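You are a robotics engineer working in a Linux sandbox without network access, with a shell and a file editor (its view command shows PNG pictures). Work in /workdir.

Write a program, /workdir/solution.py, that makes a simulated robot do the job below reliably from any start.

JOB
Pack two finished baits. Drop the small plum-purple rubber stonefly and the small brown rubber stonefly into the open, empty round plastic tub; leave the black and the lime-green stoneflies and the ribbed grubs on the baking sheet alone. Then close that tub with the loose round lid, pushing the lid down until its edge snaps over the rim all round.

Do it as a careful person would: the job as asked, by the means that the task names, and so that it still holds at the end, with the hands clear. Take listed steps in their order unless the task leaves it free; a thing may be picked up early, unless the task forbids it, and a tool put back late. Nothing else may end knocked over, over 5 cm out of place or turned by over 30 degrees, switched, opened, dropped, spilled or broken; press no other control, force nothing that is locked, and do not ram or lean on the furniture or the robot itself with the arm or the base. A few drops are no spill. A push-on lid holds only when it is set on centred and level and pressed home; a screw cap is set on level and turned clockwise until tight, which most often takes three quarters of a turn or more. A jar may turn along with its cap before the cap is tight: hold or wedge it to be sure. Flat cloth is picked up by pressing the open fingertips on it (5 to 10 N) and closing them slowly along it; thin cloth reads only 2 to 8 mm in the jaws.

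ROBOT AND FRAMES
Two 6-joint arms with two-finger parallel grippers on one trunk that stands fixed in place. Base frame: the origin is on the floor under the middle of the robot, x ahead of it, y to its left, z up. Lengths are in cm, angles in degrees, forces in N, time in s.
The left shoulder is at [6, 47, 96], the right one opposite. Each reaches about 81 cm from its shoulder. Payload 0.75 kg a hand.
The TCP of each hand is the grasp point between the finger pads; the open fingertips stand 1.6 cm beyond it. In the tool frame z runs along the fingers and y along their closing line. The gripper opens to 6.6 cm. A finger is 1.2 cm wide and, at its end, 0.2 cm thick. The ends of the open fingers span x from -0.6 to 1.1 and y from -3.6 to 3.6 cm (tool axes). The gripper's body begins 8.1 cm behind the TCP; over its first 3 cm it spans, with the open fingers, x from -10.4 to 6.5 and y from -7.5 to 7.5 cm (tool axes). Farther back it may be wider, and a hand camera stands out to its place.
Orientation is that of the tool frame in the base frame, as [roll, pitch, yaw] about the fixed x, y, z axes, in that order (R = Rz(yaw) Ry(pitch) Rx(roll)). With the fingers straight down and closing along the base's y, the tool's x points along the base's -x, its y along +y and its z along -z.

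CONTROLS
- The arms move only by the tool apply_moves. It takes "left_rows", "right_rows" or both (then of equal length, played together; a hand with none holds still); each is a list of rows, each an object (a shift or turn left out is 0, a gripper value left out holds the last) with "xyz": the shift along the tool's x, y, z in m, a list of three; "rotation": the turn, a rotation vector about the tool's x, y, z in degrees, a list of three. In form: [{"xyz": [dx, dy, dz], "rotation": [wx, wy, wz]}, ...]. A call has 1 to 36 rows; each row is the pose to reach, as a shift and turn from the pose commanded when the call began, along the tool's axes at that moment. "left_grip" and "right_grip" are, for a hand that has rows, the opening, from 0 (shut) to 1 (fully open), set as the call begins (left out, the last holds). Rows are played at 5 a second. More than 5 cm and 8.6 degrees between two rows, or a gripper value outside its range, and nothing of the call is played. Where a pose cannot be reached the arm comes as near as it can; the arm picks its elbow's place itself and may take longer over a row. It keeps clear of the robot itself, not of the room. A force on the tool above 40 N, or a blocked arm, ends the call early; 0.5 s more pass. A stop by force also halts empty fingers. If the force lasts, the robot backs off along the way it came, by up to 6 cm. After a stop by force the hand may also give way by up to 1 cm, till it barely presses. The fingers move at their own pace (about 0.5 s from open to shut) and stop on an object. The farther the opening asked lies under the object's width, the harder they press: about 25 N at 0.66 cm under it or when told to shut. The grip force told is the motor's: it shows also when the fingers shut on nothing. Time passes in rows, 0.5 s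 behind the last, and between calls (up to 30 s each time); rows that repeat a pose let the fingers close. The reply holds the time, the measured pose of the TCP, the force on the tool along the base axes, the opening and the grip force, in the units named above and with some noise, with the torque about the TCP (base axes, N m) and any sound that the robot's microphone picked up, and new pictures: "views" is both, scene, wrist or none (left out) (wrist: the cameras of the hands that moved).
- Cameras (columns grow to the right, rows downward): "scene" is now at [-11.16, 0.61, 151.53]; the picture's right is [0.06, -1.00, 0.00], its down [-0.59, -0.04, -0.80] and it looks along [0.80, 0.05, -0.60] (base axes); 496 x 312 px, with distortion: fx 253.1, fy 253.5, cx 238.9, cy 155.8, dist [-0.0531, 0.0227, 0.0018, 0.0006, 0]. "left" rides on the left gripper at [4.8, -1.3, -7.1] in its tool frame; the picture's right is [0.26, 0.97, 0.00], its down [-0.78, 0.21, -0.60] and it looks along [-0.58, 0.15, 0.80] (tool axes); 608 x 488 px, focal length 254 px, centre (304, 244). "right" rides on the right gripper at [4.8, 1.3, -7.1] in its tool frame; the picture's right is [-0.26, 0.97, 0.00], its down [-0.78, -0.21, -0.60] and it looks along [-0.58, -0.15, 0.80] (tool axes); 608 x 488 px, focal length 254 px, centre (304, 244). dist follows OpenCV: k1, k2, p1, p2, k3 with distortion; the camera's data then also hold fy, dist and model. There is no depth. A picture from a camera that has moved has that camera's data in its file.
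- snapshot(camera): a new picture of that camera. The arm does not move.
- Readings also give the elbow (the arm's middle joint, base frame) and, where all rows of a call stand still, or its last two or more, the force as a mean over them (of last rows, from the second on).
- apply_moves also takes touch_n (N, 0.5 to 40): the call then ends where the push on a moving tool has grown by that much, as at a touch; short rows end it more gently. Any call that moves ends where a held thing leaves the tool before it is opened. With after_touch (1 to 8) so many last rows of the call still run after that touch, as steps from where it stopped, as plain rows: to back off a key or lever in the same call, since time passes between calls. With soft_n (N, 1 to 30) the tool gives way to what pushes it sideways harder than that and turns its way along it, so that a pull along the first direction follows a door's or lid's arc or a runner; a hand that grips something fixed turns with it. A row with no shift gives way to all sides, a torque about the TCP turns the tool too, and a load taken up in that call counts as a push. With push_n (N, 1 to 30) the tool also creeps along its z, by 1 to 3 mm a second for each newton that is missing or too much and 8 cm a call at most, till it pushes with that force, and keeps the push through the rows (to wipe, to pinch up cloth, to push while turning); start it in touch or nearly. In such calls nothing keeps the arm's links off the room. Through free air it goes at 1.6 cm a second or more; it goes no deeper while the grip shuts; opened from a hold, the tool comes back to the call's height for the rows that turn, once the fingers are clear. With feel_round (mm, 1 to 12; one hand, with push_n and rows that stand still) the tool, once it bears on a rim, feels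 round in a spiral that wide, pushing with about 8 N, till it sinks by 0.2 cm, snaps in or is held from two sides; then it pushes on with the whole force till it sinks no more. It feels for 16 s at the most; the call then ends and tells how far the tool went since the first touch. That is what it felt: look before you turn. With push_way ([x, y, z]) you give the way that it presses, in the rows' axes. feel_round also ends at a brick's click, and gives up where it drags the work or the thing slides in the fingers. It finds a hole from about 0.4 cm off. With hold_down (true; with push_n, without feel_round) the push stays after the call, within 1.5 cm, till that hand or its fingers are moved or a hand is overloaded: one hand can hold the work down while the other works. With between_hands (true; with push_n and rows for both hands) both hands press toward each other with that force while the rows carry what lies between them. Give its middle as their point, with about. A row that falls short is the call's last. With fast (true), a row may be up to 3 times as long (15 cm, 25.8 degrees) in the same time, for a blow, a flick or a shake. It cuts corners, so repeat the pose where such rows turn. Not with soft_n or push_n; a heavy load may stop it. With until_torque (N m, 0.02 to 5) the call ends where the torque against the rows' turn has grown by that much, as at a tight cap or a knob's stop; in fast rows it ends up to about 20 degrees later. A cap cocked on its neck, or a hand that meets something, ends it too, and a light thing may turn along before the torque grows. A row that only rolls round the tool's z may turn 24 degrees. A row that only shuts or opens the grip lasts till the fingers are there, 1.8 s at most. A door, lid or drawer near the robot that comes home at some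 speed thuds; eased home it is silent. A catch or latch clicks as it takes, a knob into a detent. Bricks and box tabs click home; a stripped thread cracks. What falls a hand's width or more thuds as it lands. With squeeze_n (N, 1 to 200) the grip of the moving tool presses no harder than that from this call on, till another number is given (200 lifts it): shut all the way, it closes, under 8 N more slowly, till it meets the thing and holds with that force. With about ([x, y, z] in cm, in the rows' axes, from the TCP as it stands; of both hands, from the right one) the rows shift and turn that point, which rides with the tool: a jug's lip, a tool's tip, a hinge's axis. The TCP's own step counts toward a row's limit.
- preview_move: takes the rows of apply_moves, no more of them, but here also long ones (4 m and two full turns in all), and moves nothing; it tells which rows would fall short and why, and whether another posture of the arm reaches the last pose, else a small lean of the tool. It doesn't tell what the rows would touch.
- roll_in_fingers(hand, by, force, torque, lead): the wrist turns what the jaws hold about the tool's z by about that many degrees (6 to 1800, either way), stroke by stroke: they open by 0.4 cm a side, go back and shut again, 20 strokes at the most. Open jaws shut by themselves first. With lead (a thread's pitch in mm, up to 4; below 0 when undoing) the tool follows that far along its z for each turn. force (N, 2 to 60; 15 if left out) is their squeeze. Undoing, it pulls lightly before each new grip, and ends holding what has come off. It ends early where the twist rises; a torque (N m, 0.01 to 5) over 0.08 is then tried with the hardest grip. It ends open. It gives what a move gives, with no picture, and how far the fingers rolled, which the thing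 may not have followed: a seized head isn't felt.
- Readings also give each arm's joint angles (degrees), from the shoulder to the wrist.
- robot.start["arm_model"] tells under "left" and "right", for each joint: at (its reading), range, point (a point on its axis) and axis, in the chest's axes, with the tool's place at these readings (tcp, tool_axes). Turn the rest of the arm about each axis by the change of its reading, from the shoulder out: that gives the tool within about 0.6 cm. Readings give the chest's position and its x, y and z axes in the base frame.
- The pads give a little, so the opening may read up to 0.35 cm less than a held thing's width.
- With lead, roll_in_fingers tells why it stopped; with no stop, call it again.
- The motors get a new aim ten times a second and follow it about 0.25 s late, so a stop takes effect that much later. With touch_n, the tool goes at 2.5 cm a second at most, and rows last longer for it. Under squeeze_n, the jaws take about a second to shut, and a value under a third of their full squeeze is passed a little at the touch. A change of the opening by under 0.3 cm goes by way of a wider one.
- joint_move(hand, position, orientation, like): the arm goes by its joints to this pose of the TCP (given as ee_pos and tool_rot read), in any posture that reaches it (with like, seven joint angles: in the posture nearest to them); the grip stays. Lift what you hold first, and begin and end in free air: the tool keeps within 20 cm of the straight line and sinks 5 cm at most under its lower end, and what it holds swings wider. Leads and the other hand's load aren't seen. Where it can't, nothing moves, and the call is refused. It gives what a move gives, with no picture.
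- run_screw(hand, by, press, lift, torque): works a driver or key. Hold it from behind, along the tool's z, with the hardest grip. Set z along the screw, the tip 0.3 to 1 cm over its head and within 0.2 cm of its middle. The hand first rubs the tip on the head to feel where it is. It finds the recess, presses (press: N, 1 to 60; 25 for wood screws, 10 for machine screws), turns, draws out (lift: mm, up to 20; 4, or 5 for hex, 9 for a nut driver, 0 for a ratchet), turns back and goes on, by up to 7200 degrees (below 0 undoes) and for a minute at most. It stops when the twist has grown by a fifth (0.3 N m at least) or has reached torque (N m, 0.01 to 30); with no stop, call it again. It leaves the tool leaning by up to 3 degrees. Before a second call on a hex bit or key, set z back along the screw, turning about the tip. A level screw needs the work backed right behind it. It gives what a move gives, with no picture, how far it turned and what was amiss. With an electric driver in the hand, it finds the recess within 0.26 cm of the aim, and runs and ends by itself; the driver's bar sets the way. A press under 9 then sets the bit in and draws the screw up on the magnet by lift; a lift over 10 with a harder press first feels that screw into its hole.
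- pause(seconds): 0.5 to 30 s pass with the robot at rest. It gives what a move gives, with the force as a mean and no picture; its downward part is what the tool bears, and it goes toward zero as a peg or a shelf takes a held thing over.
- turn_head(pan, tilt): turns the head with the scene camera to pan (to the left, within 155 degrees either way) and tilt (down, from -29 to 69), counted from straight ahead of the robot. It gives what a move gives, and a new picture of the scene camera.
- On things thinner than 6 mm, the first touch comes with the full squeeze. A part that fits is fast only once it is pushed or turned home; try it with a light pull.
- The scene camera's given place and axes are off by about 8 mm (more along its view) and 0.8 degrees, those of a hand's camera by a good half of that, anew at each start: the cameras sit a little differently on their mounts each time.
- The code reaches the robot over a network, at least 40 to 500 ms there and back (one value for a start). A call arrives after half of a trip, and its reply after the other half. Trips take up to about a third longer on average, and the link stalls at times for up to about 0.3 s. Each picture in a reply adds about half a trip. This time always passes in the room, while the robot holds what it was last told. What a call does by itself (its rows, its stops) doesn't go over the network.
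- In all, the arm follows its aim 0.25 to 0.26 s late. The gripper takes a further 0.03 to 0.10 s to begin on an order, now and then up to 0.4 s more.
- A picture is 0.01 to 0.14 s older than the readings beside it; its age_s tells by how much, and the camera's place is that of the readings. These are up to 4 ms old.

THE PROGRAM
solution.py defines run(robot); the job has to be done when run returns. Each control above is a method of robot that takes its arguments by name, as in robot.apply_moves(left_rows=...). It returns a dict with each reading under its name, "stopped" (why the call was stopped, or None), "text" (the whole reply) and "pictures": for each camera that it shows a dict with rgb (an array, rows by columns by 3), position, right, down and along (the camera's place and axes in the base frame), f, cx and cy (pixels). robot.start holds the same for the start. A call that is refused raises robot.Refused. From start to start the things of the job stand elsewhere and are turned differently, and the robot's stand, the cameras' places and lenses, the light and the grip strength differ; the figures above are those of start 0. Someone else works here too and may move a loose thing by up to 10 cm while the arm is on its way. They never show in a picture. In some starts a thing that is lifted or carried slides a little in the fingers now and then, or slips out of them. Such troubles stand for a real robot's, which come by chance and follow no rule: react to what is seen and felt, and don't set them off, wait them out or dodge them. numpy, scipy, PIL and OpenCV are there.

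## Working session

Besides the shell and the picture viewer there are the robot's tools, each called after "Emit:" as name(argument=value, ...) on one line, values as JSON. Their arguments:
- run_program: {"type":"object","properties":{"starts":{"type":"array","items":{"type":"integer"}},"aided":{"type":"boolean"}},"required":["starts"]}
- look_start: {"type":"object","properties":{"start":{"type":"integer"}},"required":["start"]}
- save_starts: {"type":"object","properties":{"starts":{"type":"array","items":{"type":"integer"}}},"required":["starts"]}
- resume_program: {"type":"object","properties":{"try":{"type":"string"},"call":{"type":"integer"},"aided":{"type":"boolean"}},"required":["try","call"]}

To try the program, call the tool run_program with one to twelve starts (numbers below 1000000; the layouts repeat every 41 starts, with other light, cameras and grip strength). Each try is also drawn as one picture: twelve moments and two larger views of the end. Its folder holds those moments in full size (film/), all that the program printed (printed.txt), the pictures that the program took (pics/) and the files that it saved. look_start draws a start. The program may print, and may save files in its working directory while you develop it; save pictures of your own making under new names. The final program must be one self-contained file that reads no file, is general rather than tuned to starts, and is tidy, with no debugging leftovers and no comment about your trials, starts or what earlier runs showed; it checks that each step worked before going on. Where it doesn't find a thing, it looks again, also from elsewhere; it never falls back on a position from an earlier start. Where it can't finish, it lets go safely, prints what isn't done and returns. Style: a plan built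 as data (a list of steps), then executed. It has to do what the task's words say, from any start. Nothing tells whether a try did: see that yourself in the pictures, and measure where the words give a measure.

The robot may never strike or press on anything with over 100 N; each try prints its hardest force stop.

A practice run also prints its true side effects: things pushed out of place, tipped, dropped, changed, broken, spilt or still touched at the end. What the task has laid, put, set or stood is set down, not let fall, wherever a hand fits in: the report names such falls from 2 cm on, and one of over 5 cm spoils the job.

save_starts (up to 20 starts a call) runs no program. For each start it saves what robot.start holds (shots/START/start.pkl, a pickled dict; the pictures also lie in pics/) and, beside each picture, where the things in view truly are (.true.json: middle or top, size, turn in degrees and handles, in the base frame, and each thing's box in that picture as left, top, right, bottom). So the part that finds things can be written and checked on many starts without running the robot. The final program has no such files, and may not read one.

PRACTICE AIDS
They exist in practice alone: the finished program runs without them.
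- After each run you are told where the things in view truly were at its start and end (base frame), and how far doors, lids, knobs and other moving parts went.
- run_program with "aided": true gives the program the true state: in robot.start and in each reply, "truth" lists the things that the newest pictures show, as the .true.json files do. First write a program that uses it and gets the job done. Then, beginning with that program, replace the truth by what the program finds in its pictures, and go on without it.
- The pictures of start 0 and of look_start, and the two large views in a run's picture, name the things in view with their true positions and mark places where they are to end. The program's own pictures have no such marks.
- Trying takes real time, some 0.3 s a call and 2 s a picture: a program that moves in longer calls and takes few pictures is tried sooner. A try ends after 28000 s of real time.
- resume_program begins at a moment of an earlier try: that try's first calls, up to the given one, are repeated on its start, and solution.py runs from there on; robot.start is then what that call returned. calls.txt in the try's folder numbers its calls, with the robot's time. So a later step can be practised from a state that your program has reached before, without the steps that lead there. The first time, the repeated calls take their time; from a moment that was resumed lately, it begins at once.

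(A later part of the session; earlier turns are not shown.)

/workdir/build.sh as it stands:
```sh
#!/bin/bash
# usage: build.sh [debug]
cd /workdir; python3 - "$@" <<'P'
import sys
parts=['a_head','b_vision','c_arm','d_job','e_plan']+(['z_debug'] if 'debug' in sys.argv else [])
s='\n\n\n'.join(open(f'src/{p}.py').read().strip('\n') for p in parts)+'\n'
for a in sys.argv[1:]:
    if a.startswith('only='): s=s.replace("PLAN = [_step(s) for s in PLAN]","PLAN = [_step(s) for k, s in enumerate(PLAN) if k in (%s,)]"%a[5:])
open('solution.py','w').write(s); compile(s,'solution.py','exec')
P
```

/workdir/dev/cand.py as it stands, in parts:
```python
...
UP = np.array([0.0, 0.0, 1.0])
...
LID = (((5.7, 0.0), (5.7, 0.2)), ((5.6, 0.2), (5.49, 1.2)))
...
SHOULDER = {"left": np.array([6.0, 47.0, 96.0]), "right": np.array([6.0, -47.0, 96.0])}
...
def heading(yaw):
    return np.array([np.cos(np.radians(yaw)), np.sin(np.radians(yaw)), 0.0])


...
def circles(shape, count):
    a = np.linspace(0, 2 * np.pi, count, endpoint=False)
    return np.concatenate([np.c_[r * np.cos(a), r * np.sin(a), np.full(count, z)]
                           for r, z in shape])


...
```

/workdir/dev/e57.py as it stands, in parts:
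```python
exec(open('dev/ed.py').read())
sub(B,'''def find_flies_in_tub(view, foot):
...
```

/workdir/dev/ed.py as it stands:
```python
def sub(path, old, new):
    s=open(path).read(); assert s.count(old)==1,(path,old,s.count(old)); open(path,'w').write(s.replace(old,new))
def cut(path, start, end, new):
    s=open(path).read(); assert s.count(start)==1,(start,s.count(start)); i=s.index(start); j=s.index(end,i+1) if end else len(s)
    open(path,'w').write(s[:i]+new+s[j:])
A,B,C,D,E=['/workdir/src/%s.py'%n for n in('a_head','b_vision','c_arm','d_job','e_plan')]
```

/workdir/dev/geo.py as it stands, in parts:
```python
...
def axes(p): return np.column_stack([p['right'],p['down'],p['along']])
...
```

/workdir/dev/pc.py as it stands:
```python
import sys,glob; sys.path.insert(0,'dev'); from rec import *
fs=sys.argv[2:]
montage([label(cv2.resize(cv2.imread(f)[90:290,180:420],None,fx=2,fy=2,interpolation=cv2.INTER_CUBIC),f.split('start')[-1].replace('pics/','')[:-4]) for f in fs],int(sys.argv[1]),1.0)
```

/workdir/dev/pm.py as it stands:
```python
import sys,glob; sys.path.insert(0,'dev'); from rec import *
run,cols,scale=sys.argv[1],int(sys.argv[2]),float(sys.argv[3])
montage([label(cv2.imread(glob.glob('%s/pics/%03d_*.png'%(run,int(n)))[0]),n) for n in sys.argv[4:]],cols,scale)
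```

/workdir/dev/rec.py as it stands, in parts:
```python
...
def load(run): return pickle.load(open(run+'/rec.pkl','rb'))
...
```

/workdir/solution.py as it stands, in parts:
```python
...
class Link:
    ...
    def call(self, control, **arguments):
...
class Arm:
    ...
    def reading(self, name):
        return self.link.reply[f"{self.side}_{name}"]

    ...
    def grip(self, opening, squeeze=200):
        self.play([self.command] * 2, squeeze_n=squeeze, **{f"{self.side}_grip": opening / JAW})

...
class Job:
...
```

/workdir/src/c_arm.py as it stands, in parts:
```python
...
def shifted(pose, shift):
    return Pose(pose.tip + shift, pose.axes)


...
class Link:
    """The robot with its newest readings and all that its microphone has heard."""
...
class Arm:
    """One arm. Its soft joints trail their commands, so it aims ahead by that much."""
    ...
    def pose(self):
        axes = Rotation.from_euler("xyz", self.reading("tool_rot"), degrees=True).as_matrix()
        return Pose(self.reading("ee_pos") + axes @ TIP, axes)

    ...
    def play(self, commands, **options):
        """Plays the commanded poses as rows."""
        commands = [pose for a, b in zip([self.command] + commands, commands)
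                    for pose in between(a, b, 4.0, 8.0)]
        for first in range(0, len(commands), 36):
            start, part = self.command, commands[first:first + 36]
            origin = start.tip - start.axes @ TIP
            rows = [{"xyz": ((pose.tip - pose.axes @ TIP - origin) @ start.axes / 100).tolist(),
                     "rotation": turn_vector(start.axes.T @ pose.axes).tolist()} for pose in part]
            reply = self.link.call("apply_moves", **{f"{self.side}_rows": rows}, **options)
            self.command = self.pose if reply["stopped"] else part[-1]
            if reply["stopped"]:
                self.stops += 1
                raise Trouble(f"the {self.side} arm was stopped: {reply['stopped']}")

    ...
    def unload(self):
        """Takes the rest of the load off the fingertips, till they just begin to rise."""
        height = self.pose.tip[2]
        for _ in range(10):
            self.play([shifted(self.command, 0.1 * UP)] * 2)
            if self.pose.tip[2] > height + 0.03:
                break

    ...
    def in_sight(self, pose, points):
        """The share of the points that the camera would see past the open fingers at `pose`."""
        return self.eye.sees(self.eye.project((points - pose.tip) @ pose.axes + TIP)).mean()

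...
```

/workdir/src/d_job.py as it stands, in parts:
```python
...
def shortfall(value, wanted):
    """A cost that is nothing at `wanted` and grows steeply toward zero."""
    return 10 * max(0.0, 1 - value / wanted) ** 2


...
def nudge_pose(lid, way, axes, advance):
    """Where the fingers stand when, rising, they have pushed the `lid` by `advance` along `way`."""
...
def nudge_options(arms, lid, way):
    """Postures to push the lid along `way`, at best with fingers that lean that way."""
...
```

```bash
cd /workdir && python3 - <<'P'
exec(open('dev/ed.py').read())
sub(C,'''        for _ in range(10):
            self.play([shifted(self.command, 0.1 * UP)] * 2)
            if self.pose.tip[2] > height + 0.03:''','''        for _ in range(12):
            self.play([shifted(self.command, 0.1 * UP)] * 2)
            if self.pose.tip[2] > height + 0.06:''')
P
./build.sh; python3 dev/lint.py
cat > dev/t_nv.py <<'E'
import sys,glob; sys.path.insert(0,'dev'); from rec import *
st=pickle.load(open(sorted(glob.glob('shots/*/start.pkl'))[0],'rb'))
class R: start=st
arms=[Arm(Link(R),s) for s in SHOULDER]
def sight(arm,lid,way,pose): return arm.in_sight(shifted(nudge_pose(lid,way,pose.axes,-1.0),3*UP),lid+circles(LID[0],18))
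for lid in([50.1,1.5,99.1],[44,-8,99.1],[38,10,99.1]):
    lid=np.array(lid); print(lid)
    for w in range(0,360,30):
        way=heading(w); O=[(c,a,p,sight(a,lid,way,p)) for c,a,p in nudge_options(arms,lid,way)]
        if not O: print(w,'none'); continue
        f=lambda o:'%s cost %.1f lean %.0f along %.2f side %.2f sight %.2f'%(o[1].side[0],o[0],np.degrees(np.arccos(-o[2].axes[2,2])),o[2].axes[:,2]@way,o[2].axes[:,1]@way,o[3])
        a=min(O,key=lambda o:o[0]); b=min(O,key=lambda o:o[0]+shortfall(o[3],0.5))
        print(w,f(a),'' if a is b else '  ->  '+f(b))
E
python3 dev/t_nv.py
```

```text
1584 lines
[50.1  1.5 99.1]
0 l cost 0.4 lean 35 along 0.57 side 0.12 sight 0.78 
30 r cost 0.0 lean 30 along 0.50 side -0.09 sight 0.78 
60 r cost -0.0 lean 30 along 0.50 side -0.02 sight 0.83 
90 r cost 0.6 lean 35 along 0.55 side 0.30 sight 0.75 
120 r cost 2.5 lean 40 along 0.42 side 0.76 sight 0.81 
150 r cost 5.2 lean 50 along -0.05 side 1.00 sight 0.50 
180 l cost 6.6 lean 50 along -0.58 side -0.66 sight 0.17   ->  l cost 7.0 lean 50 along -0.43 side -0.83 sight 0.28
210 l cost 4.5 lean 45 along -0.07 side -0.99 sight 0.50 
240 l cost 2.0 lean 35 along 0.36 side -0.78 sight 0.78 
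270 l cost 0.3 lean 35 along 0.57 side -0.08 sight 0.78 
300 l cost -0.0 lean 30 along 0.50 side -0.02 sight 0.83 
330 l cost -0.0 lean 30 along 0.50 side 0.06 sight 0.78 
[44.  -8.  99.1]
0 r cost -0.3 lean 15 along 0.26 side -0.13 sight 0.94 
30 r cost -0.4 lean 15 along 0.26 side -0.06 sight 0.83 
60 r cost -0.4 lean 15 along 0.26 side 0.03 sight 0.78 
90 r cost -0.3 lean 15 along 0.26 side 0.10 sight 0.78 
120 r cost 0.5 lean 30 along 0.46 side 0.39 sight 0.72 
150 r cost 1.8 lean 25 along 0.06 side 0.99 sight 0.42   ->  r cost 1.9 lean 30 along 0.19 side 0.92 sight 0.67
180 r cost 3.1 lean 30 along -0.29 side 0.82 sight 0.33   ->  r cost 3.5 lean 35 along -0.19 side 0.94 sight 0.39
210 r cost 3.7 lean 35 along -0.57 side -0.02 sight 0.28   ->  l cost 4.9 lean 50 along 0.05 side -1.00 sight 0.53
240 l cost 2.3 lean 45 along 0.53 side -0.66 sight 0.83 
270 l cost 0.4 lean 35 along 0.57 side -0.16 sight 0.72 
300 l cost 0.0 lean 30 along 0.50 side -0.09 sight 0.72 
330 l cost 0.3 lean 35 along 0.57 side -0.02 sight 0.78 
[38.  10.  99.1]
0 l cost -0.4 lean 15 along 0.26 side -0.05 sight 0.78 
30 l cost 0.2 lean 15 along 0.23 side 0.48 sight 0.72 
60 r cost -0.0 lean 30 along 0.50 side -0.01 sight 0.83 
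90 r cost 0.3 lean 35 along 0.57 side 0.06 sight 0.78 
120 r cost 1.4 lean 35 along 0.46 side 0.59 sight 0.72 
150 l cost 2.2 lean 20 along -0.33 side -0.28 sight 0.33 
180 l cost 2.0 lean 20 along -0.33 side -0.22 sight 0.28   ->  l cost 2.7 lean 35 along 0.13 side -0.98 sight 0.50
210 l cost 1.0 lean 25 along 0.27 side -0.77 sight 0.78 
240 l cost -0.0 lean 15 along 0.24 side -0.35 sight 0.67 
270 l cost -0.4 lean 15 along 0.26 side -0.05 sight 0.78 
300 l cost -0.4 lean 15 along 0.26 side 0.03 sight 0.89 
330 l cost -0.3 lean 15 along 0.26 side -0.12 sight 0.78 
```

```bash
cd /workdir && ./build.sh && python3 dev/lint.py && diff dev/final_v24.py solution.py; cp solution.py dev/final_v25.py; rm -rf src_v25; cp -r src src_v25; md5sum solution.py; python3 -c "print([(n,n%41) for n in (2059,2100,2141,2182)])"
```

```text
1584 lines
774a775,782
>     def unload(self):
>         """Takes the rest of the load off the fingertips, till they just begin to rise."""
>         height = self.pose.tip[2]
>         for _ in range(12):
>             self.play([shifted(self.command, 0.1 * UP)] * 2)
>             if self.pose.tip[2] > height + 0.06:
>                 break
> 
1186a1195,1196
>             if np.linalg.norm(inland) > 0.1:
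>                 arm.unload()  # a loaded fingertip would catch on the bench's edge
6bf2fc1e1651236415314af6b31aeb62  solution.py
[(2059, 9), (2100, 9), (2141, 9), (2182, 9)]
```

Emit:
run_program(starts=[2018,2059,2100,2141,2040,2049,2021,2022,2023,2024,2025,2026])

```text
start 2018: the program ran to its end; ended at 259 s after 143 calls; force stops 0; side effects: none; picture: runs/111_start2018/film.png
truly, at the start (base frame, cm): plum stonefly middle [52.5, 13.5, 94.3], turned -157.0 degrees; bait tub middle [41.6, 12.4, 97.0], turned 7.0 degrees; brown stonefly middle [32.0, 19.1, 94.3], turned 58.0 degrees; tool drawer middle [48.6, -37.4, 83.5], slid to 0.0 (shut 0.0, open 30.0); jug cap middle [66.9, 12.0, 101.2], turned -90.0 degrees; hook drawer middle [48.6, 5.4, 83.5], slid to 0.0 (shut 0.0, open 30.0); tub lid middle [47.0, -10.0, 94.6], turned -90.0 degrees
truly, at the end (base frame, cm): bait tub middle [40.6, 12.3, 97.0], turned 7.0 degrees; tub lid middle [40.6, 12.3, 99.6], turned -81.0 degrees; tool drawer middle [48.6, -37.4, 83.5], slid to 0.0 (shut 0.0, open 30.0)
truly, parts that move: tool drawer slides from 0 (shut) to 300 (open) mm: 0 at the start, 0 to 0 on the way, 0 at the end; hook drawer slides from 0 (shut) to 300 (open) mm: 0 at the start, 0 to 0 on the way, 0 at the end
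done

start 2059: the program ran to its end; ended at 257 s after 140 calls; force stops 0; side effects: none; picture: runs/111_start2059/film.png
truly, at the start (base frame, cm): plum stonefly middle [52.5, 13.5, 94.3], turned -157.0 degrees; bait tub middle [41.6, 12.4, 97.0], turned 7.0 degrees; brown stonefly middle [32.0, 19.1, 94.3], turned 58.0 degrees; tool drawer middle [48.6, -37.4, 83.5], slid to 0.0 (shut 0.0, open 30.0); tub lid middle [47.0, -10.0, 94.6], turned -90.0 degrees; jug cap middle [66.9, 12.0, 101.2], turned -90.0 degrees; hook drawer middle [48.6, 5.4, 83.5], slid to 0.0 (shut 0.0, open 30.0); tub lid middle [67.9, 9.7, 99.9], turned -90.0 degrees
truly, at the end (base frame, cm): bait tub middle [40.7, 12.7, 97.0], turned 8.0 degrees; tub lid middle [40.7, 12.7, 99.6], turned -71.0 degrees; tool drawer middle [48.6, -37.4, 83.5], slid to 0.0 (shut 0.0, open 30.0)
truly, parts that move: tool drawer slides from 0 (shut) to 300 (open) mm: 0 at the start, 0 to 0 on the way, 0 at the end; hook drawer slides from 0 (shut) to 300 (open) mm: 0 at the start, 0 to 0 on the way, 0 at the end
done

start 2100: the program ran to its end; ended at 302 s after 173 calls; force stops 0; side effects: none; picture: runs/111_start2100/film.png
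truly, at the start (base frame, cm): plum stonefly middle [52.5, 13.5, 94.3], turned -157.0 degrees; bait tub middle [41.6, 12.4, 97.0], turned 7.0 degrees; brown stonefly middle [32.0, 19.1, 94.3], turned 58.0 degrees; tool drawer middle [48.6, -37.4, 83.5], slid to 0.0 (shut 0.0, open 30.0); tub lid middle [47.0, -10.0, 94.6], turned -90.0 degrees; jug cap middle [66.9, 12.0, 101.2], turned -90.0 degrees; hook drawer middle [48.6, 5.4, 83.5], slid to 0.0 (shut 0.0, open 30.0); tub lid middle [67.9, 9.7, 99.9], turned -90.0 degrees; plastisol puck middle [67.9, 9.7, 96.7], turned -90.0 degrees; bait tub middle [67.9, 9.7, 97.4], turned -90.0 degrees
truly, at the end (base frame, cm): bait tub middle [40.7, 12.9, 97.0], turned 8.0 degrees; tub lid middle [40.5, 12.7, 99.6], turned -69.0 degrees; tool drawer middle [48.6, -37.4, 83.5], slid to 0.0 (shut 0.0, open 30.0)
truly, parts that move: tool drawer slides from 0 (shut) to 300 (open) mm: 0 at the start, 0 to 0 on the way, 0 at the end; hook drawer slides from 0 (shut) to 300 (open) mm: 0 at the start, 0 to 0 on the way, 0 at the end
pick up the plum stonefly: the plum stonefly is no longer where it was
done

start 2141: the program ran to its end; ended at 246 s after 142 calls; force stops 0; side effects: none; picture: runs/111_start2141/film.png
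truly, at the start (base frame, cm): plum stonefly middle [52.5, 13.5, 94.3], turned -157.0 degrees; bait tub middle [41.6, 12.4, 97.0], turned 7.0 degrees; brown stonefly middle [32.0, 19.1, 94.3], turned 58.0 degrees; tool drawer middle [48.6, -37.4, 83.5], slid to 0.0 (shut 0.0, open 30.0); jug cap middle [66.9, 12.0, 101.2], turned -90.0 degrees; tub lid middle [67.9, 9.7, 99.9], turned -90.0 degrees
truly, at the end (base frame, cm): bait tub middle [40.8, 12.6, 97.0], turned 8.0 degrees; tub lid middle [40.8, 12.6, 99.6], turned -69.0 degrees; tool drawer middle [48.6, -37.4, 83.5], slid to 0.0 (shut 0.0, open 30.0)
truly, parts that move: tool drawer slides from 0 (shut) to 300 (open) mm: 0 at the start, 0 to 0 on the way, 0 at the end; hook drawer slides from 0 (shut) to 300 (open) mm: 0 at the start, 0 to 0 on the way, 0 at the end
done

start 2040: the program ran to its end; ended at 990 s after 341 calls; force stops 1, the hardest at 40 N; side effects: stonefly red on the floor; picture: runs/111_start2040/film.png
truly, at the start (base frame, cm): plum stonefly middle [50.7, 20.5, 94.3], turned 36.0 degrees; bait tub middle [48.5, 1.2, 97.0], turned 2.0 degrees; tool drawer middle [58.6, -47.4, 83.5], slid to 0.0 (shut 0.0, open 30.0); tub lid middle [57.0, -20.0, 94.6], turned -90.0 degrees
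truly, at the end (base frame, cm): bait tub middle [48.5, 1.2, 97.0], turned 2.0 degrees; tub lid middle [57.0, -20.0, 94.6], turned -90.0 degrees; tool drawer middle [58.6, -47.4, 83.5], slid to 0.0 (shut 0.0, open 30.0)
truly, parts that move: tool drawer slides from 0 (shut) to 300 (open) mm: 0 at the start, 0 to 0 on the way, 0 at the end; hook drawer slides from 0 (shut) to 300 (open) mm: 0 at the start, 0 to 0 on the way, 0 at the end
pick up the plum stonefly: the left arm was stopped: stopped in row 1 (left hand): the force on the tool passed its limit at 40 N (the readings are from after the stop); the commanded pose is now the measured one
drop the plum stonefly: the left arm was stopped: stopped in row 5 (left hand): the held thing left the tool; the commanded pose is now the measured one
pick up the plum stonefly: the plum stonefly is not to be seen
pick up the plum stonefly: the plum stonefly is not to be seen
pick up the plum stonefly: the plum stonefly is not to be seen
pick up the plum stonefly: the plum stonefly is not to be seen
pick up the plum stonefly: the plum stonefly is not to be seen
pick up the plum stonefly: the plum stonefly is not to be seen
pick up the plum stonefly: the plum stonefly is not to be seen
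pick up the plum stonefly: the plum stonefly is not to be seen
not done: pick up the plum stonefly, drop the plum stonefly, pick up the brown stonefly, drop the brown stonefly, slide the lid near the edge, slide the lid over the edge, pinch the lid, hook the lid on the tub, let the lid down, look at the lid, level the lid, keep the tub in its place, press the lid home

start 2049: the program ran to its end; ended at 422 s after 201 calls; force stops 0; side effects: none; picture: runs/111_start2049/film.png
truly, at the start (base frame, cm): plum stonefly middle [42.3, 33.0, 94.3], turned 56.0 degrees; bait tub middle [42.0, 13.9, 97.0], turned -1.0 degrees; brown stonefly middle [49.4, 23.4, 94.3], turned 62.0 degrees; tool drawer middle [43.6, -32.4, 83.5], slid to 0.0 (shut 0.0, open 30.0); jug cap middle [61.9, 17.0, 101.2], turned -90.0 degrees; tub lid middle [42.0, -5.0, 94.6], turned -90.0 degrees; tub lid middle [62.9, 14.7, 99.9], turned -90.0 degrees; hook drawer middle [43.6, 10.4, 83.5], slid to 0.0 (shut 0.0, open 30.0); plastisol puck middle [62.9, 14.7, 96.7], turned -90.0 degrees; bait tub middle [62.9, 14.7, 97.4], turned -90.0 degrees; chartreuse bottle cap middle [56.0, -82.0, 108.0], turned -90.0 degrees
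truly, at the end (base frame, cm): bait tub middle [41.0, 14.1, 97.0], turned -1.0 degrees; tub lid middle [41.0, 14.1, 99.6], turned -86.0 degrees; tool drawer middle [43.6, -32.4, 83.5], slid to 0.0 (shut 0.0, open 30.0); chartreuse bottle cap middle [56.0, -82.0, 108.0], turned -90.0 degrees
truly, parts that move: tool drawer slides from 0 (shut) to 300 (open) mm: 0 at the start, 0 to 0 on the way, 0 at the end; hook drawer slides from 0 (shut) to 300 (open) mm: 0 at the start, 0 to 0 on the way, 0 at the end
pick up the plum stonefly: the plum stonefly is no longer where it was
pick up the brown stonefly: the brown stonefly is not in the fingers
done

start 2021: the program ran to its end; ended at 246 s after 143 calls; force stops 0; side effects: none; picture: runs/111_start2021/film.png
truly, at the start (base frame, cm): bait tub middle [40.0, 10.3, 97.0], turned -87.0 degrees; brown stonefly middle [41.4, 30.1, 94.3], turned -106.0 degrees; tool drawer middle [43.6, -32.4, 83.5], slid to 0.0 (shut 0.0, open 30.0); jug cap middle [61.9, 17.0, 101.2], turned -90.0 degrees; tub lid middle [62.9, 14.7, 99.9], turned -90.0 degrees; plastisol puck middle [62.9, 14.7, 96.7], turned -90.0 degrees; bait tub middle [62.9, 14.7, 97.4], turned -90.0 degrees; hook drawer middle [43.6, 10.4, 83.5], slid to 0.0 (shut 0.0, open 30.0); tub lid middle [42.0, -5.0, 94.6], turned -90.0 degrees; chartreuse bottle cap middle [56.0, -82.0, 108.0], turned -90.0 degrees
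truly, at the end (base frame, cm): bait tub middle [39.9, 9.8, 97.0], turned -85.0 degrees; tool drawer middle [43.6, -32.4, 83.5], slid to 0.0 (shut 0.0, open 30.0); tub lid middle [39.9, 9.8, 99.6], turned -75.0 degrees
truly, parts that move: tool drawer slides from 0 (shut) to 300 (open) mm: 0 at the start, 0 to 0 on the way, 0 at the end; hook drawer slides from 0 (shut) to 300 (open) mm: 0 at the start, 0 to 0 on the way, 0 at the end
done

start 2022: the program ran to its end; ended at 331 s after 153 calls; force stops 0; side effects: none; picture: runs/111_start2022/film.png
truly, at the start (base frame, cm): plum stonefly middle [33.9, 13.0, 94.3], turned -75.0 degrees; bait tub middle [34.0, -8.1, 97.0], turned -121.0 degrees; brown stonefly middle [44.7, 13.6, 94.3], turned 108.0 degrees; tub lid middle [42.0, -25.0, 94.6], turned -90.0 degrees; hook drawer middle [43.6, -9.6, 83.5], slid to 0.0 (shut 0.0, open 30.0); jug cap middle [61.9, -3.0, 101.2], turned -90.0 degrees; tub lid middle [62.9, -5.3, 99.9], turned -90.0 degrees; plastisol puck middle [62.9, -5.3, 96.7], turned -90.0 degrees; bait tub middle [62.9, -5.3, 97.4], turned -90.0 degrees
truly, at the end (base frame, cm): plum stonefly middle [33.2, -7.5, 94.7], turned -60.0 degrees; bait tub middle [33.1, -7.7, 97.0], turned -121.0 degrees; tool drawer middle [43.6, -52.4, 83.5], slid to 0.0 (shut 0.0, open 30.0); tub lid middle [33.1, -7.7, 99.6], turned -91.0 degrees
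truly, parts that move: hook drawer slides from 0 (shut) to 300 (open) mm: 0 at the start, 0 to 0 on the way, 0 at the end; tool drawer slides from 0 (shut) to 300 (open) mm: 0 at the start, 0 to 0 on the way, 0 at the end
pick up the brown stonefly: the brown stonefly is no longer where it was
done

start 2023: the program ran to its end; ended at 283 s after 152 calls; force stops 0; side effects: none; picture: runs/111_start2023/film.png
truly, at the start (base frame, cm): plum stonefly middle [39.5, 31.3, 94.3], turned 179.0 degrees; bait tub middle [34.3, 11.1, 97.0], turned -23.0 degrees; brown stonefly middle [31.2, 26.1, 94.3], turned -125.0 degrees; tool drawer middle [43.6, -32.4, 83.5], slid to 0.0 (shut 0.0, open 30.0); jug cap middle [61.9, 17.0, 101.2], turned -90.0 degrees; tub lid middle [62.9, 14.7, 99.9], turned -90.0 degrees; hook drawer middle [43.6, 10.4, 83.5], slid to 0.0 (shut 0.0, open 30.0); plastisol puck middle [62.9, 14.7, 96.7], turned -90.0 degrees; bait tub middle [62.9, 14.7, 97.4], turned -90.0 degrees; chartreuse bottle cap middle [56.0, -82.0, 108.0], turned -90.0 degrees; tub lid middle [42.0, -5.0, 94.6], turned -90.0 degrees
truly, at the end (base frame, cm): bait tub middle [33.1, 11.7, 97.0], turned -20.0 degrees; tool drawer middle [43.6, -32.4, 83.5], slid to 0.0 (shut 0.0, open 30.0); tub lid middle [33.1, 11.7, 99.6], turned -90.0 degrees; chartreuse bottle cap middle [56.0, -82.0, 108.0], turned -90.0 degrees
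truly, parts that move: tool drawer slides from 0 (shut) to 300 (open) mm: 0 at the start, 0 to 0 on the way, 0 at the end; hook drawer slides from 0 (shut) to 300 (open) mm: 0 at the start, 0 to 0 on the way, 0 at the end
pick up the plum stonefly: the plum stonefly is no longer where it was
done

start 2024: the program ran to its end; ended at 252 s after 134 calls; force stops 0; side effects: none; picture: runs/111_start2024/film.png
truly, at the start (base frame, cm): plum stonefly middle [39.5, 28.7, 94.3], turned -86.0 degrees; bait tub middle [45.7, 10.4, 97.0], turned 119.0 degrees; brown stonefly middle [39.2, 23.5, 94.3], turned 36.0 degrees; tool drawer middle [48.6, -37.4, 83.5], slid to 0.0 (shut 0.0, open 30.0); jug cap middle [66.9, 12.0, 101.2], turned -90.0 degrees
truly, at the end (base frame, cm): bait tub middle [44.5, 10.5, 97.0], turned 121.0 degrees; tool drawer middle [48.6, -37.4, 83.5], slid to 0.0 (shut 0.0, open 30.0); tub lid middle [44.5, 10.5, 99.6], turned -83.0 degrees
truly, parts that move: tool drawer slides from 0 (shut) to 300 (open) mm: 0 at the start, 0 to 0 on the way, 0 at the end; hook drawer slides from 0 (shut) to 300 (open) mm: 0 at the start, 0 to 0 on the way, 0 at the end
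done

start 2025: the program ran to its end; ended at 254 s after 148 calls; force stops 0; side effects: none; picture: runs/111_start2025/film.png
truly, at the start (base frame, cm): plum stonefly middle [39.1, 27.5, 94.3], turned -160.0 degrees; bait tub middle [40.1, 16.6, 97.0], turned -40.0 degrees; brown stonefly middle [54.8, 41.2, 94.3], turned -179.0 degrees; tool drawer middle [48.6, -27.4, 83.5], slid to 0.0 (shut 0.0, open 30.0); jug cap middle [66.9, 22.0, 101.2], turned -90.0 degrees; hook drawer middle [48.6, 15.4, 83.5], slid to 0.0 (shut 0.0, open 30.0); tub lid middle [47.0, 0.0, 94.6], turned -90.0 degrees
truly, at the end (base frame, cm): bait tub middle [38.4, 16.9, 97.0], turned -35.0 degrees; tub lid middle [38.4, 16.9, 99.6], turned -70.0 degrees; tool drawer middle [48.6, -27.4, 83.5], slid to 0.0 (shut 0.0, open 30.0)
truly, parts that move: tool drawer slides from 0 (shut) to 300 (open) mm: 0 at the start, 0 to 0 on the way, 0 at the end; hook drawer slides from 0 (shut) to 300 (open) mm: 0 at the start, 0 to 0 on the way, 0 at the end
done

start 2026: the program ran to its end; ended at 238 s after 134 calls; force stops 0; side effects: none; picture: runs/111_start2026/film.png
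truly, at the start (base frame, cm): plum stonefly middle [47.4, 19.6, 94.3], turned 132.0 degrees; bait tub middle [42.8, 7.9, 97.0], turned -92.0 degrees; brown stonefly middle [26.5, 19.9, 94.3], turned -98.0 degrees; tool drawer middle [43.6, -37.4, 83.5], slid to 0.0 (shut 0.0, open 30.0); jug cap middle [61.9, 12.0, 101.2], turned -90.0 degrees; tub lid middle [62.9, 9.7, 99.9], turned -90.0 degrees; tub lid middle [42.0, -10.0, 94.6], turned -90.0 degrees; hook drawer middle [43.6, 5.4, 83.5], slid to 0.0 (shut 0.0, open 30.0); plastisol puck middle [62.9, 9.7, 96.7], turned -90.0 degrees; bait tub middle [62.9, 9.7, 97.4], turned -90.0 degrees
truly, at the end (base frame, cm): bait tub middle [41.4, 8.3, 97.0], turned -93.0 degrees; tool drawer middle [43.6, -37.4, 83.5], slid to 0.0 (shut 0.0, open 30.0); tub lid middle [41.4, 8.3, 99.6], turned -72.0 degrees
truly, parts that move: tool drawer slides from 0 (shut) to 300 (open) mm: 0 at the start, 0 to 0 on the way, 0 at the end; hook drawer slides from 0 (shut) to 300 (open) mm: 0 at the start, 0 to 0 on the way, 0 at the end
done
```

```bash
cd /workdir; head -n 75 runs/111_start2040/calls.txt | sed 's/apply_moves/m/; s/ s / /' | tr '\n' ';'; echo; ls runs/111_start2040/pics | grep png | head -22 | tr '\n' ' '; python3 dev/pm.py runs/111_start2040 5 0.62 $(ls runs/111_start2040/pics | grep '.png' | cut -c1-3 | awk '$1>0' | head -15)
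```

```text
1 1.0 joint_move;2 2.6 m;3 3.6 joint_move;4 5.2 m;5 6.6 turn_head;6 14.0 m;7 14.3 snapshot;8 20.9 m;9 21.2 snapshot;10 25.7 m;11 25.9 snapshot;12 27.7 m;13 30.0 m;14 30.3 snapshot;15 32.2 m;16 35.6 m;17 36.8 m;18 38.0 m;19 39.2 m;20 40.5 m;21 41.6 m;22 42.8 m;23 44.0 m;24 46.5 m;25 47.9 m;26 50.5 m;27 51.6 joint_move;28 53.3 m;29 57.1 m;30 58.4 turn_head;31 65.9 m;32 67.7 m;33 68.0 snapshot;34 74.3 m;35 74.7 snapshot;36 78.6 m;37 78.9 snapshot;38 80.6 m;39 82.9 m;40 83.2 snapshot;41 85.0 m;42 88.4 m;43 89.6 m;44 92.6 m;45 94.1 m;46 95.3 m;47 96.4 joint_move;48 98.6 m;49 100.4 m;50 104.8 m;51 106.1 turn_head;52 113.8 m;53 115.4 m;54 115.8 snapshot;55 122.3 m;56 122.7 snapshot;57 128.1 m;58 132.9 m;59 133.2 snapshot;60 138.8 m;61 143.4 m;62 143.8 snapshot;63 149.0 m;64 152.8 m;65 153.0 snapshot;66 157.1 m;67 157.4 snapshot;68 160.8 m;69 161.1 snapshot;70 166.2 m;71 170.6 m;72 171.1 snapshot;73 176.2 m;74 180.6 m;75 180.9 snapshot;
000_left.png 000_right.png 000_scene.png 006_scene.png 009_left.png 012_left.png 014_left.png 018_left.png 039_scene.png 043_left.png 046_left.png 048_left.png 052_left.png 066_scene.png 070_left.png 073_left.png 077_right.png 081_left.png 085_right.png 087_right.png 090_right.png 094_left.png 
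```

View /workdir/dev/a.png

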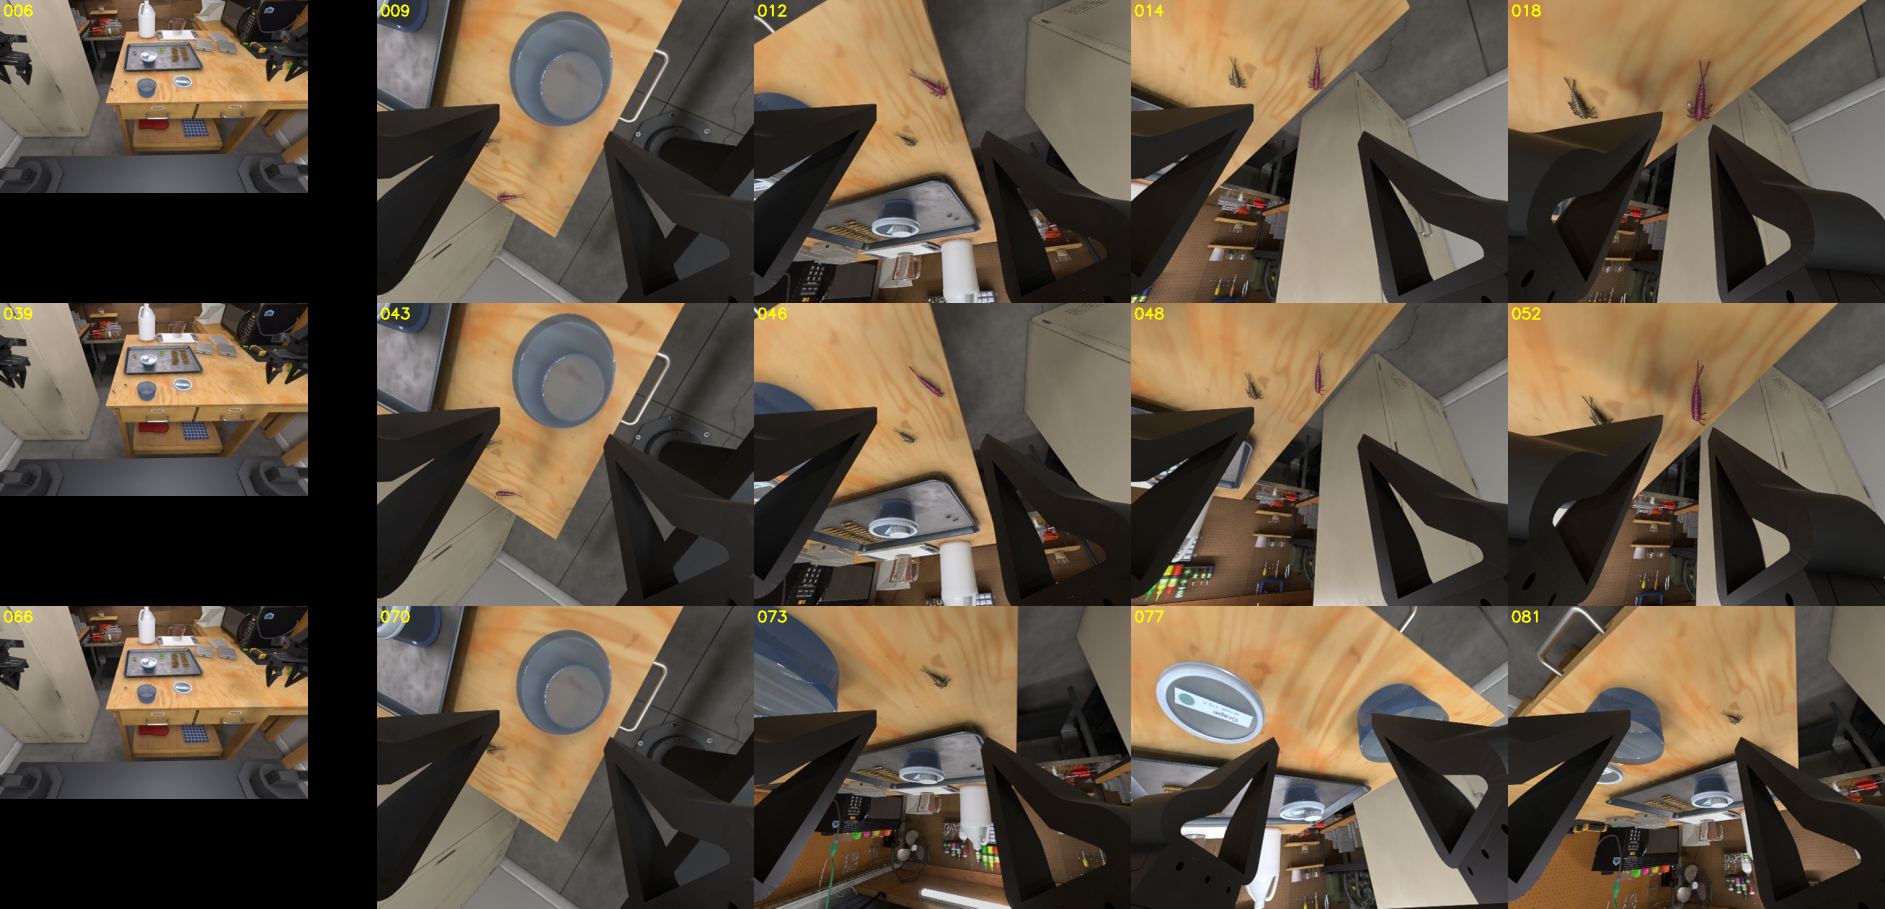

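```bash
cd /workdir && cat > dev/probe_tail.py <<'E'


def run(robot):
    np.set_printoptions(precision=2, suppress=True)
    pics = {s: robot.snapshot(camera=s)["pictures"][s] for s in SHOULDER}
    robot.start["pictures"] = pics
    job = Job(robot)
    arm = job.arms[0]
    arm.command = arm.pose
    def show(tag):
        r = job.link.call("snapshot", camera="left")
        print(tag, arm.pose.tip, arm.pose.axes[2], arm.opening, arm.reading("force"), [(t["centre"], t.get("yaw"), t.get("tilt")) for t in r["truth"] if "plum" in t["name"]], job.link.heard)
    show("down")
    try:
        if UNLOAD:
            arm.unload(); show("unloaded")
        arm.grip(0.0, 7.5)
    except Trouble as t:
        print(t)
    show("shut")
E
(cat dev/final_v25.py; echo "UNLOAD = False"; cat dev/probe_tail.py) > solution.py
```

```text
(no output)
```

Emit:
resume_program(try="111_start2040", call=17, aided=true)

```text
start 2040: the program ran to its end; ended at 42 s after 5 calls; force stops 0; side effects: stonefly red is still touched; picture: runs/112_start2040/film.png
truly, at the start (base frame, cm): plum stonefly middle [50.7, 20.5, 94.3], turned 36.0 degrees; bait tub middle [48.5, 1.2, 97.0], turned 2.0 degrees; tool drawer middle [58.6, -47.4, 83.5], slid to 0.0 (shut 0.0, open 30.0); tub lid middle [57.0, -20.0, 94.6], turned -90.0 degrees
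truly, at the end (base frame, cm): plum stonefly middle [51.1, 20.1, 94.4], turned 31.0 degrees; bait tub middle [48.5, 1.2, 97.0], turned 2.0 degrees; brown stonefly middle [57.4, 13.5, 94.3], turned 26.0 degrees; hook drawer middle [58.6, -4.6, 83.5], slid to 0.0 (shut 0.0, open 30.0); jug cap middle [76.9, 2.0, 101.2], turned -90.0 degrees; bait tub middle [77.9, -0.3, 97.4], turned -90.0 degrees; plastisol puck middle [77.9, -0.3, 96.7], turned -90.0 degrees; tub lid middle [77.9, -0.3, 99.9], turned -90.0 degrees; tub lid middle [57.0, -20.0, 94.6], turned -90.0 degrees; tool drawer middle [58.6, -47.4, 83.5], slid to 0.0 (shut 0.0, open 30.0)
truly, parts that move: tool drawer slides from 0 (shut) to 300 (open) mm: 0 at the start, 0 to 0 on the way, 0 at the end; hook drawer slides from 0 (shut) to 300 (open) mm: 0 at the start, 0 to 0 on the way, 0 at the end
down [50.25 20.35 93.84] [-0.27 -0.03 -0.96] 2.89 [5.6, -6.3, 9.2] [([50.7, 20.5, 94.3], 36.0, 0)] 
shut [50.39 20.29 93.84] [-0.27 -0.03 -0.96] 0.65 [6.0, -6.1, 5.3] [([51.1, 20.1, 94.4], 31.0, 4)]
```

```bash
cd /workdir && (cat dev/final_v25.py; echo "UNLOAD = True"; cat dev/probe_tail.py) > solution.py
```

```text
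(no output)
```

Emit:
resume_program(try="111_start2040", call=17, aided=true)

```text
start 2040: the program ran to its end; ended at 50 s after 13 calls; force stops 0; side effects: stonefly red is still touched; picture: runs/113_start2040/film.png
truly, at the start (base frame, cm): plum stonefly middle [50.7, 20.5, 94.3], turned 36.0 degrees; bait tub middle [48.5, 1.2, 97.0], turned 2.0 degrees; tool drawer middle [58.6, -47.4, 83.5], slid to 0.0 (shut 0.0, open 30.0); tub lid middle [57.0, -20.0, 94.6], turned -90.0 degrees
truly, at the end (base frame, cm): plum stonefly middle [50.9, 20.3, 94.4], turned 29.0 degrees; bait tub middle [48.5, 1.2, 97.0], turned 2.0 degrees; brown stonefly middle [57.4, 13.5, 94.3], turned 26.0 degrees; hook drawer middle [58.6, -4.6, 83.5], slid to 0.0 (shut 0.0, open 30.0); jug cap middle [76.9, 2.0, 101.2], turned -90.0 degrees; bait tub middle [77.9, -0.3, 97.4], turned -90.0 degrees; plastisol puck middle [77.9, -0.3, 96.7], turned -90.0 degrees; tub lid middle [77.9, -0.3, 99.9], turned -90.0 degrees; tub lid middle [57.0, -20.0, 94.6], turned -90.0 degrees; tool drawer middle [58.6, -47.4, 83.5], slid to 0.0 (shut 0.0, open 30.0)
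truly, parts that move: tool drawer slides from 0 (shut) to 300 (open) mm: 0 at the start, 0 to 0 on the way, 0 at the end; hook drawer slides from 0 (shut) to 300 (open) mm: 0 at the start, 0 to 0 on the way, 0 at the end
down [50.25 20.35 93.84] [-0.27 -0.03 -0.96] 2.89 [5.6, -6.3, 9.2] [([50.7, 20.5, 94.3], 36.0, 0)] 
unloaded [50.19 20.53 93.91] [-0.27 -0.02 -0.96] 2.98 [-10.6, 6.7, -6.0] [([50.7, 20.5, 94.3], 36.0, 0)] 
shut [50.25 20.54 94.01] [-0.27 -0.02 -0.96] 0.71 [4.7, -3.7, 2.8] [([50.9, 20.3, 94.4], 29.0, 4)]
```

```bash
cd /workdir && cp dev/final_v25.py solution.py; python3 dev/pc.py 4 $(ls runs/112_start2040/pics/*left.png | tail -2) $(ls runs/113_start2040/pics/*left.png | tail -2)
```

```text
(no output)
```

View /workdir/dev/a.png

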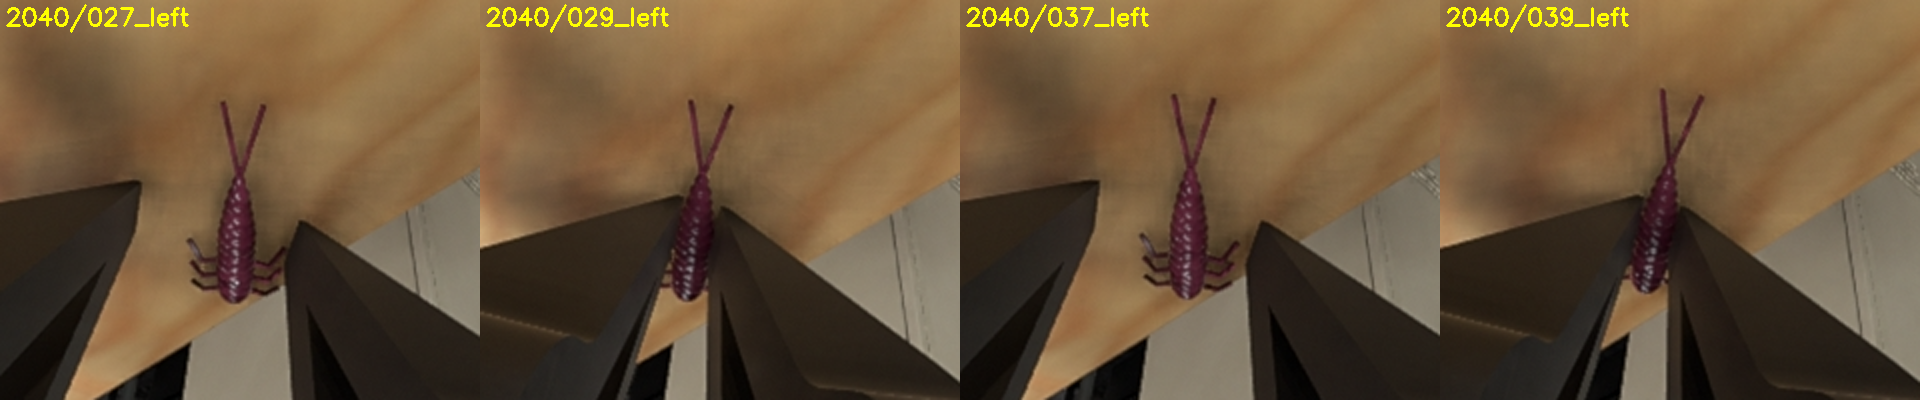

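```bash
cd /workdir && cat > solution.py <<'E'
def run(robot):
    print([l for l in robot.start["text"].splitlines() if l.startswith(("left_", "heard", "stop"))])
    r = robot.snapshot(camera="left")
    print([(t["centre"], t.get("yaw"), t.get("tilt")) for t in r["truth"] if "plum" in t["name"]])
E
```

```text
(no output)
```

Emit:
resume_program(try="111_start2040", call=24, aided=true)

```text
start 2040: the program ran to its end; ended at 47 s after 1 calls; force stops 1, the hardest at 40 N; side effects: stonefly red is still touched; picture: runs/114_start2040/film.png
truly, at the start (base frame, cm): plum stonefly middle [50.7, 20.5, 94.3], turned 36.0 degrees; bait tub middle [48.5, 1.2, 97.0], turned 2.0 degrees; tool drawer middle [58.6, -47.4, 83.5], slid to 0.0 (shut 0.0, open 30.0); tub lid middle [57.0, -20.0, 94.6], turned -90.0 degrees
truly, at the end (base frame, cm): plum stonefly middle [51.1, 20.2, 94.4], turned 33.0 degrees; bait tub middle [48.5, 1.2, 97.0], turned 2.0 degrees; brown stonefly middle [57.4, 13.5, 94.3], turned 26.0 degrees; hook drawer middle [58.6, -4.6, 83.5], slid to 0.0 (shut 0.0, open 30.0); jug cap middle [76.9, 2.0, 101.2], turned -90.0 degrees; bait tub middle [77.9, -0.3, 97.4], turned -90.0 degrees; plastisol puck middle [77.9, -0.3, 96.7], turned -90.0 degrees; tub lid middle [77.9, -0.3, 99.9], turned -90.0 degrees; tub lid middle [57.0, -20.0, 94.6], turned -90.0 degrees; tool drawer middle [58.6, -47.4, 83.5], slid to 0.0 (shut 0.0, open 30.0)
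truly, parts that move: tool drawer slides from 0 (shut) to 300 (open) mm: 0 at the start, 0 to 0 on the way, 0 at the end; hook drawer slides from 0 (shut) to 300 (open) mm: 0 at the start, 0 to 0 on the way, 0 at the end
['left_ee_pos: [50.18, 20.46, 96.03]', 'left_tool_rot: [-178.5, 16.2, -149.8]', 'left_force: [-3.2, 1.3, 0.0]', 'left_mean force: [-5.94, 3.82, -1.6]', 'left_ft_torque: [-0.12, -0.25, -0.1]', 'left_opening: 0.04', 'left_grasp_force: 0.1', 'left_joint angles: [36.4, 27.2, 0.0, 71.8, -14.8, 73.5, 69.7]', 'left_elbow: [21.0, 35.41, 119.64]', 'stops so far: 1, the hardest at 40 N', 'stopped in row 1 (left hand): the force on the tool passed its limit at 40 N (the readings are from after the stop); the commanded pose is now the measured one']
[([51.1, 20.2, 94.4], 33.0, 3)]
```

```bash
cd /workdir && cp dev/final_v25.py solution.py; python3 dev/pc.py 1 $(ls runs/114_start2040/pics/*left.png | tail -1); cp dev/a.png dev/b.png; python3 dev/ver4.py runs/111_start{2018,2059,2100,2141,2049,2021,2022,2023,2024,2025,2026}
```

```text
(no output)
```

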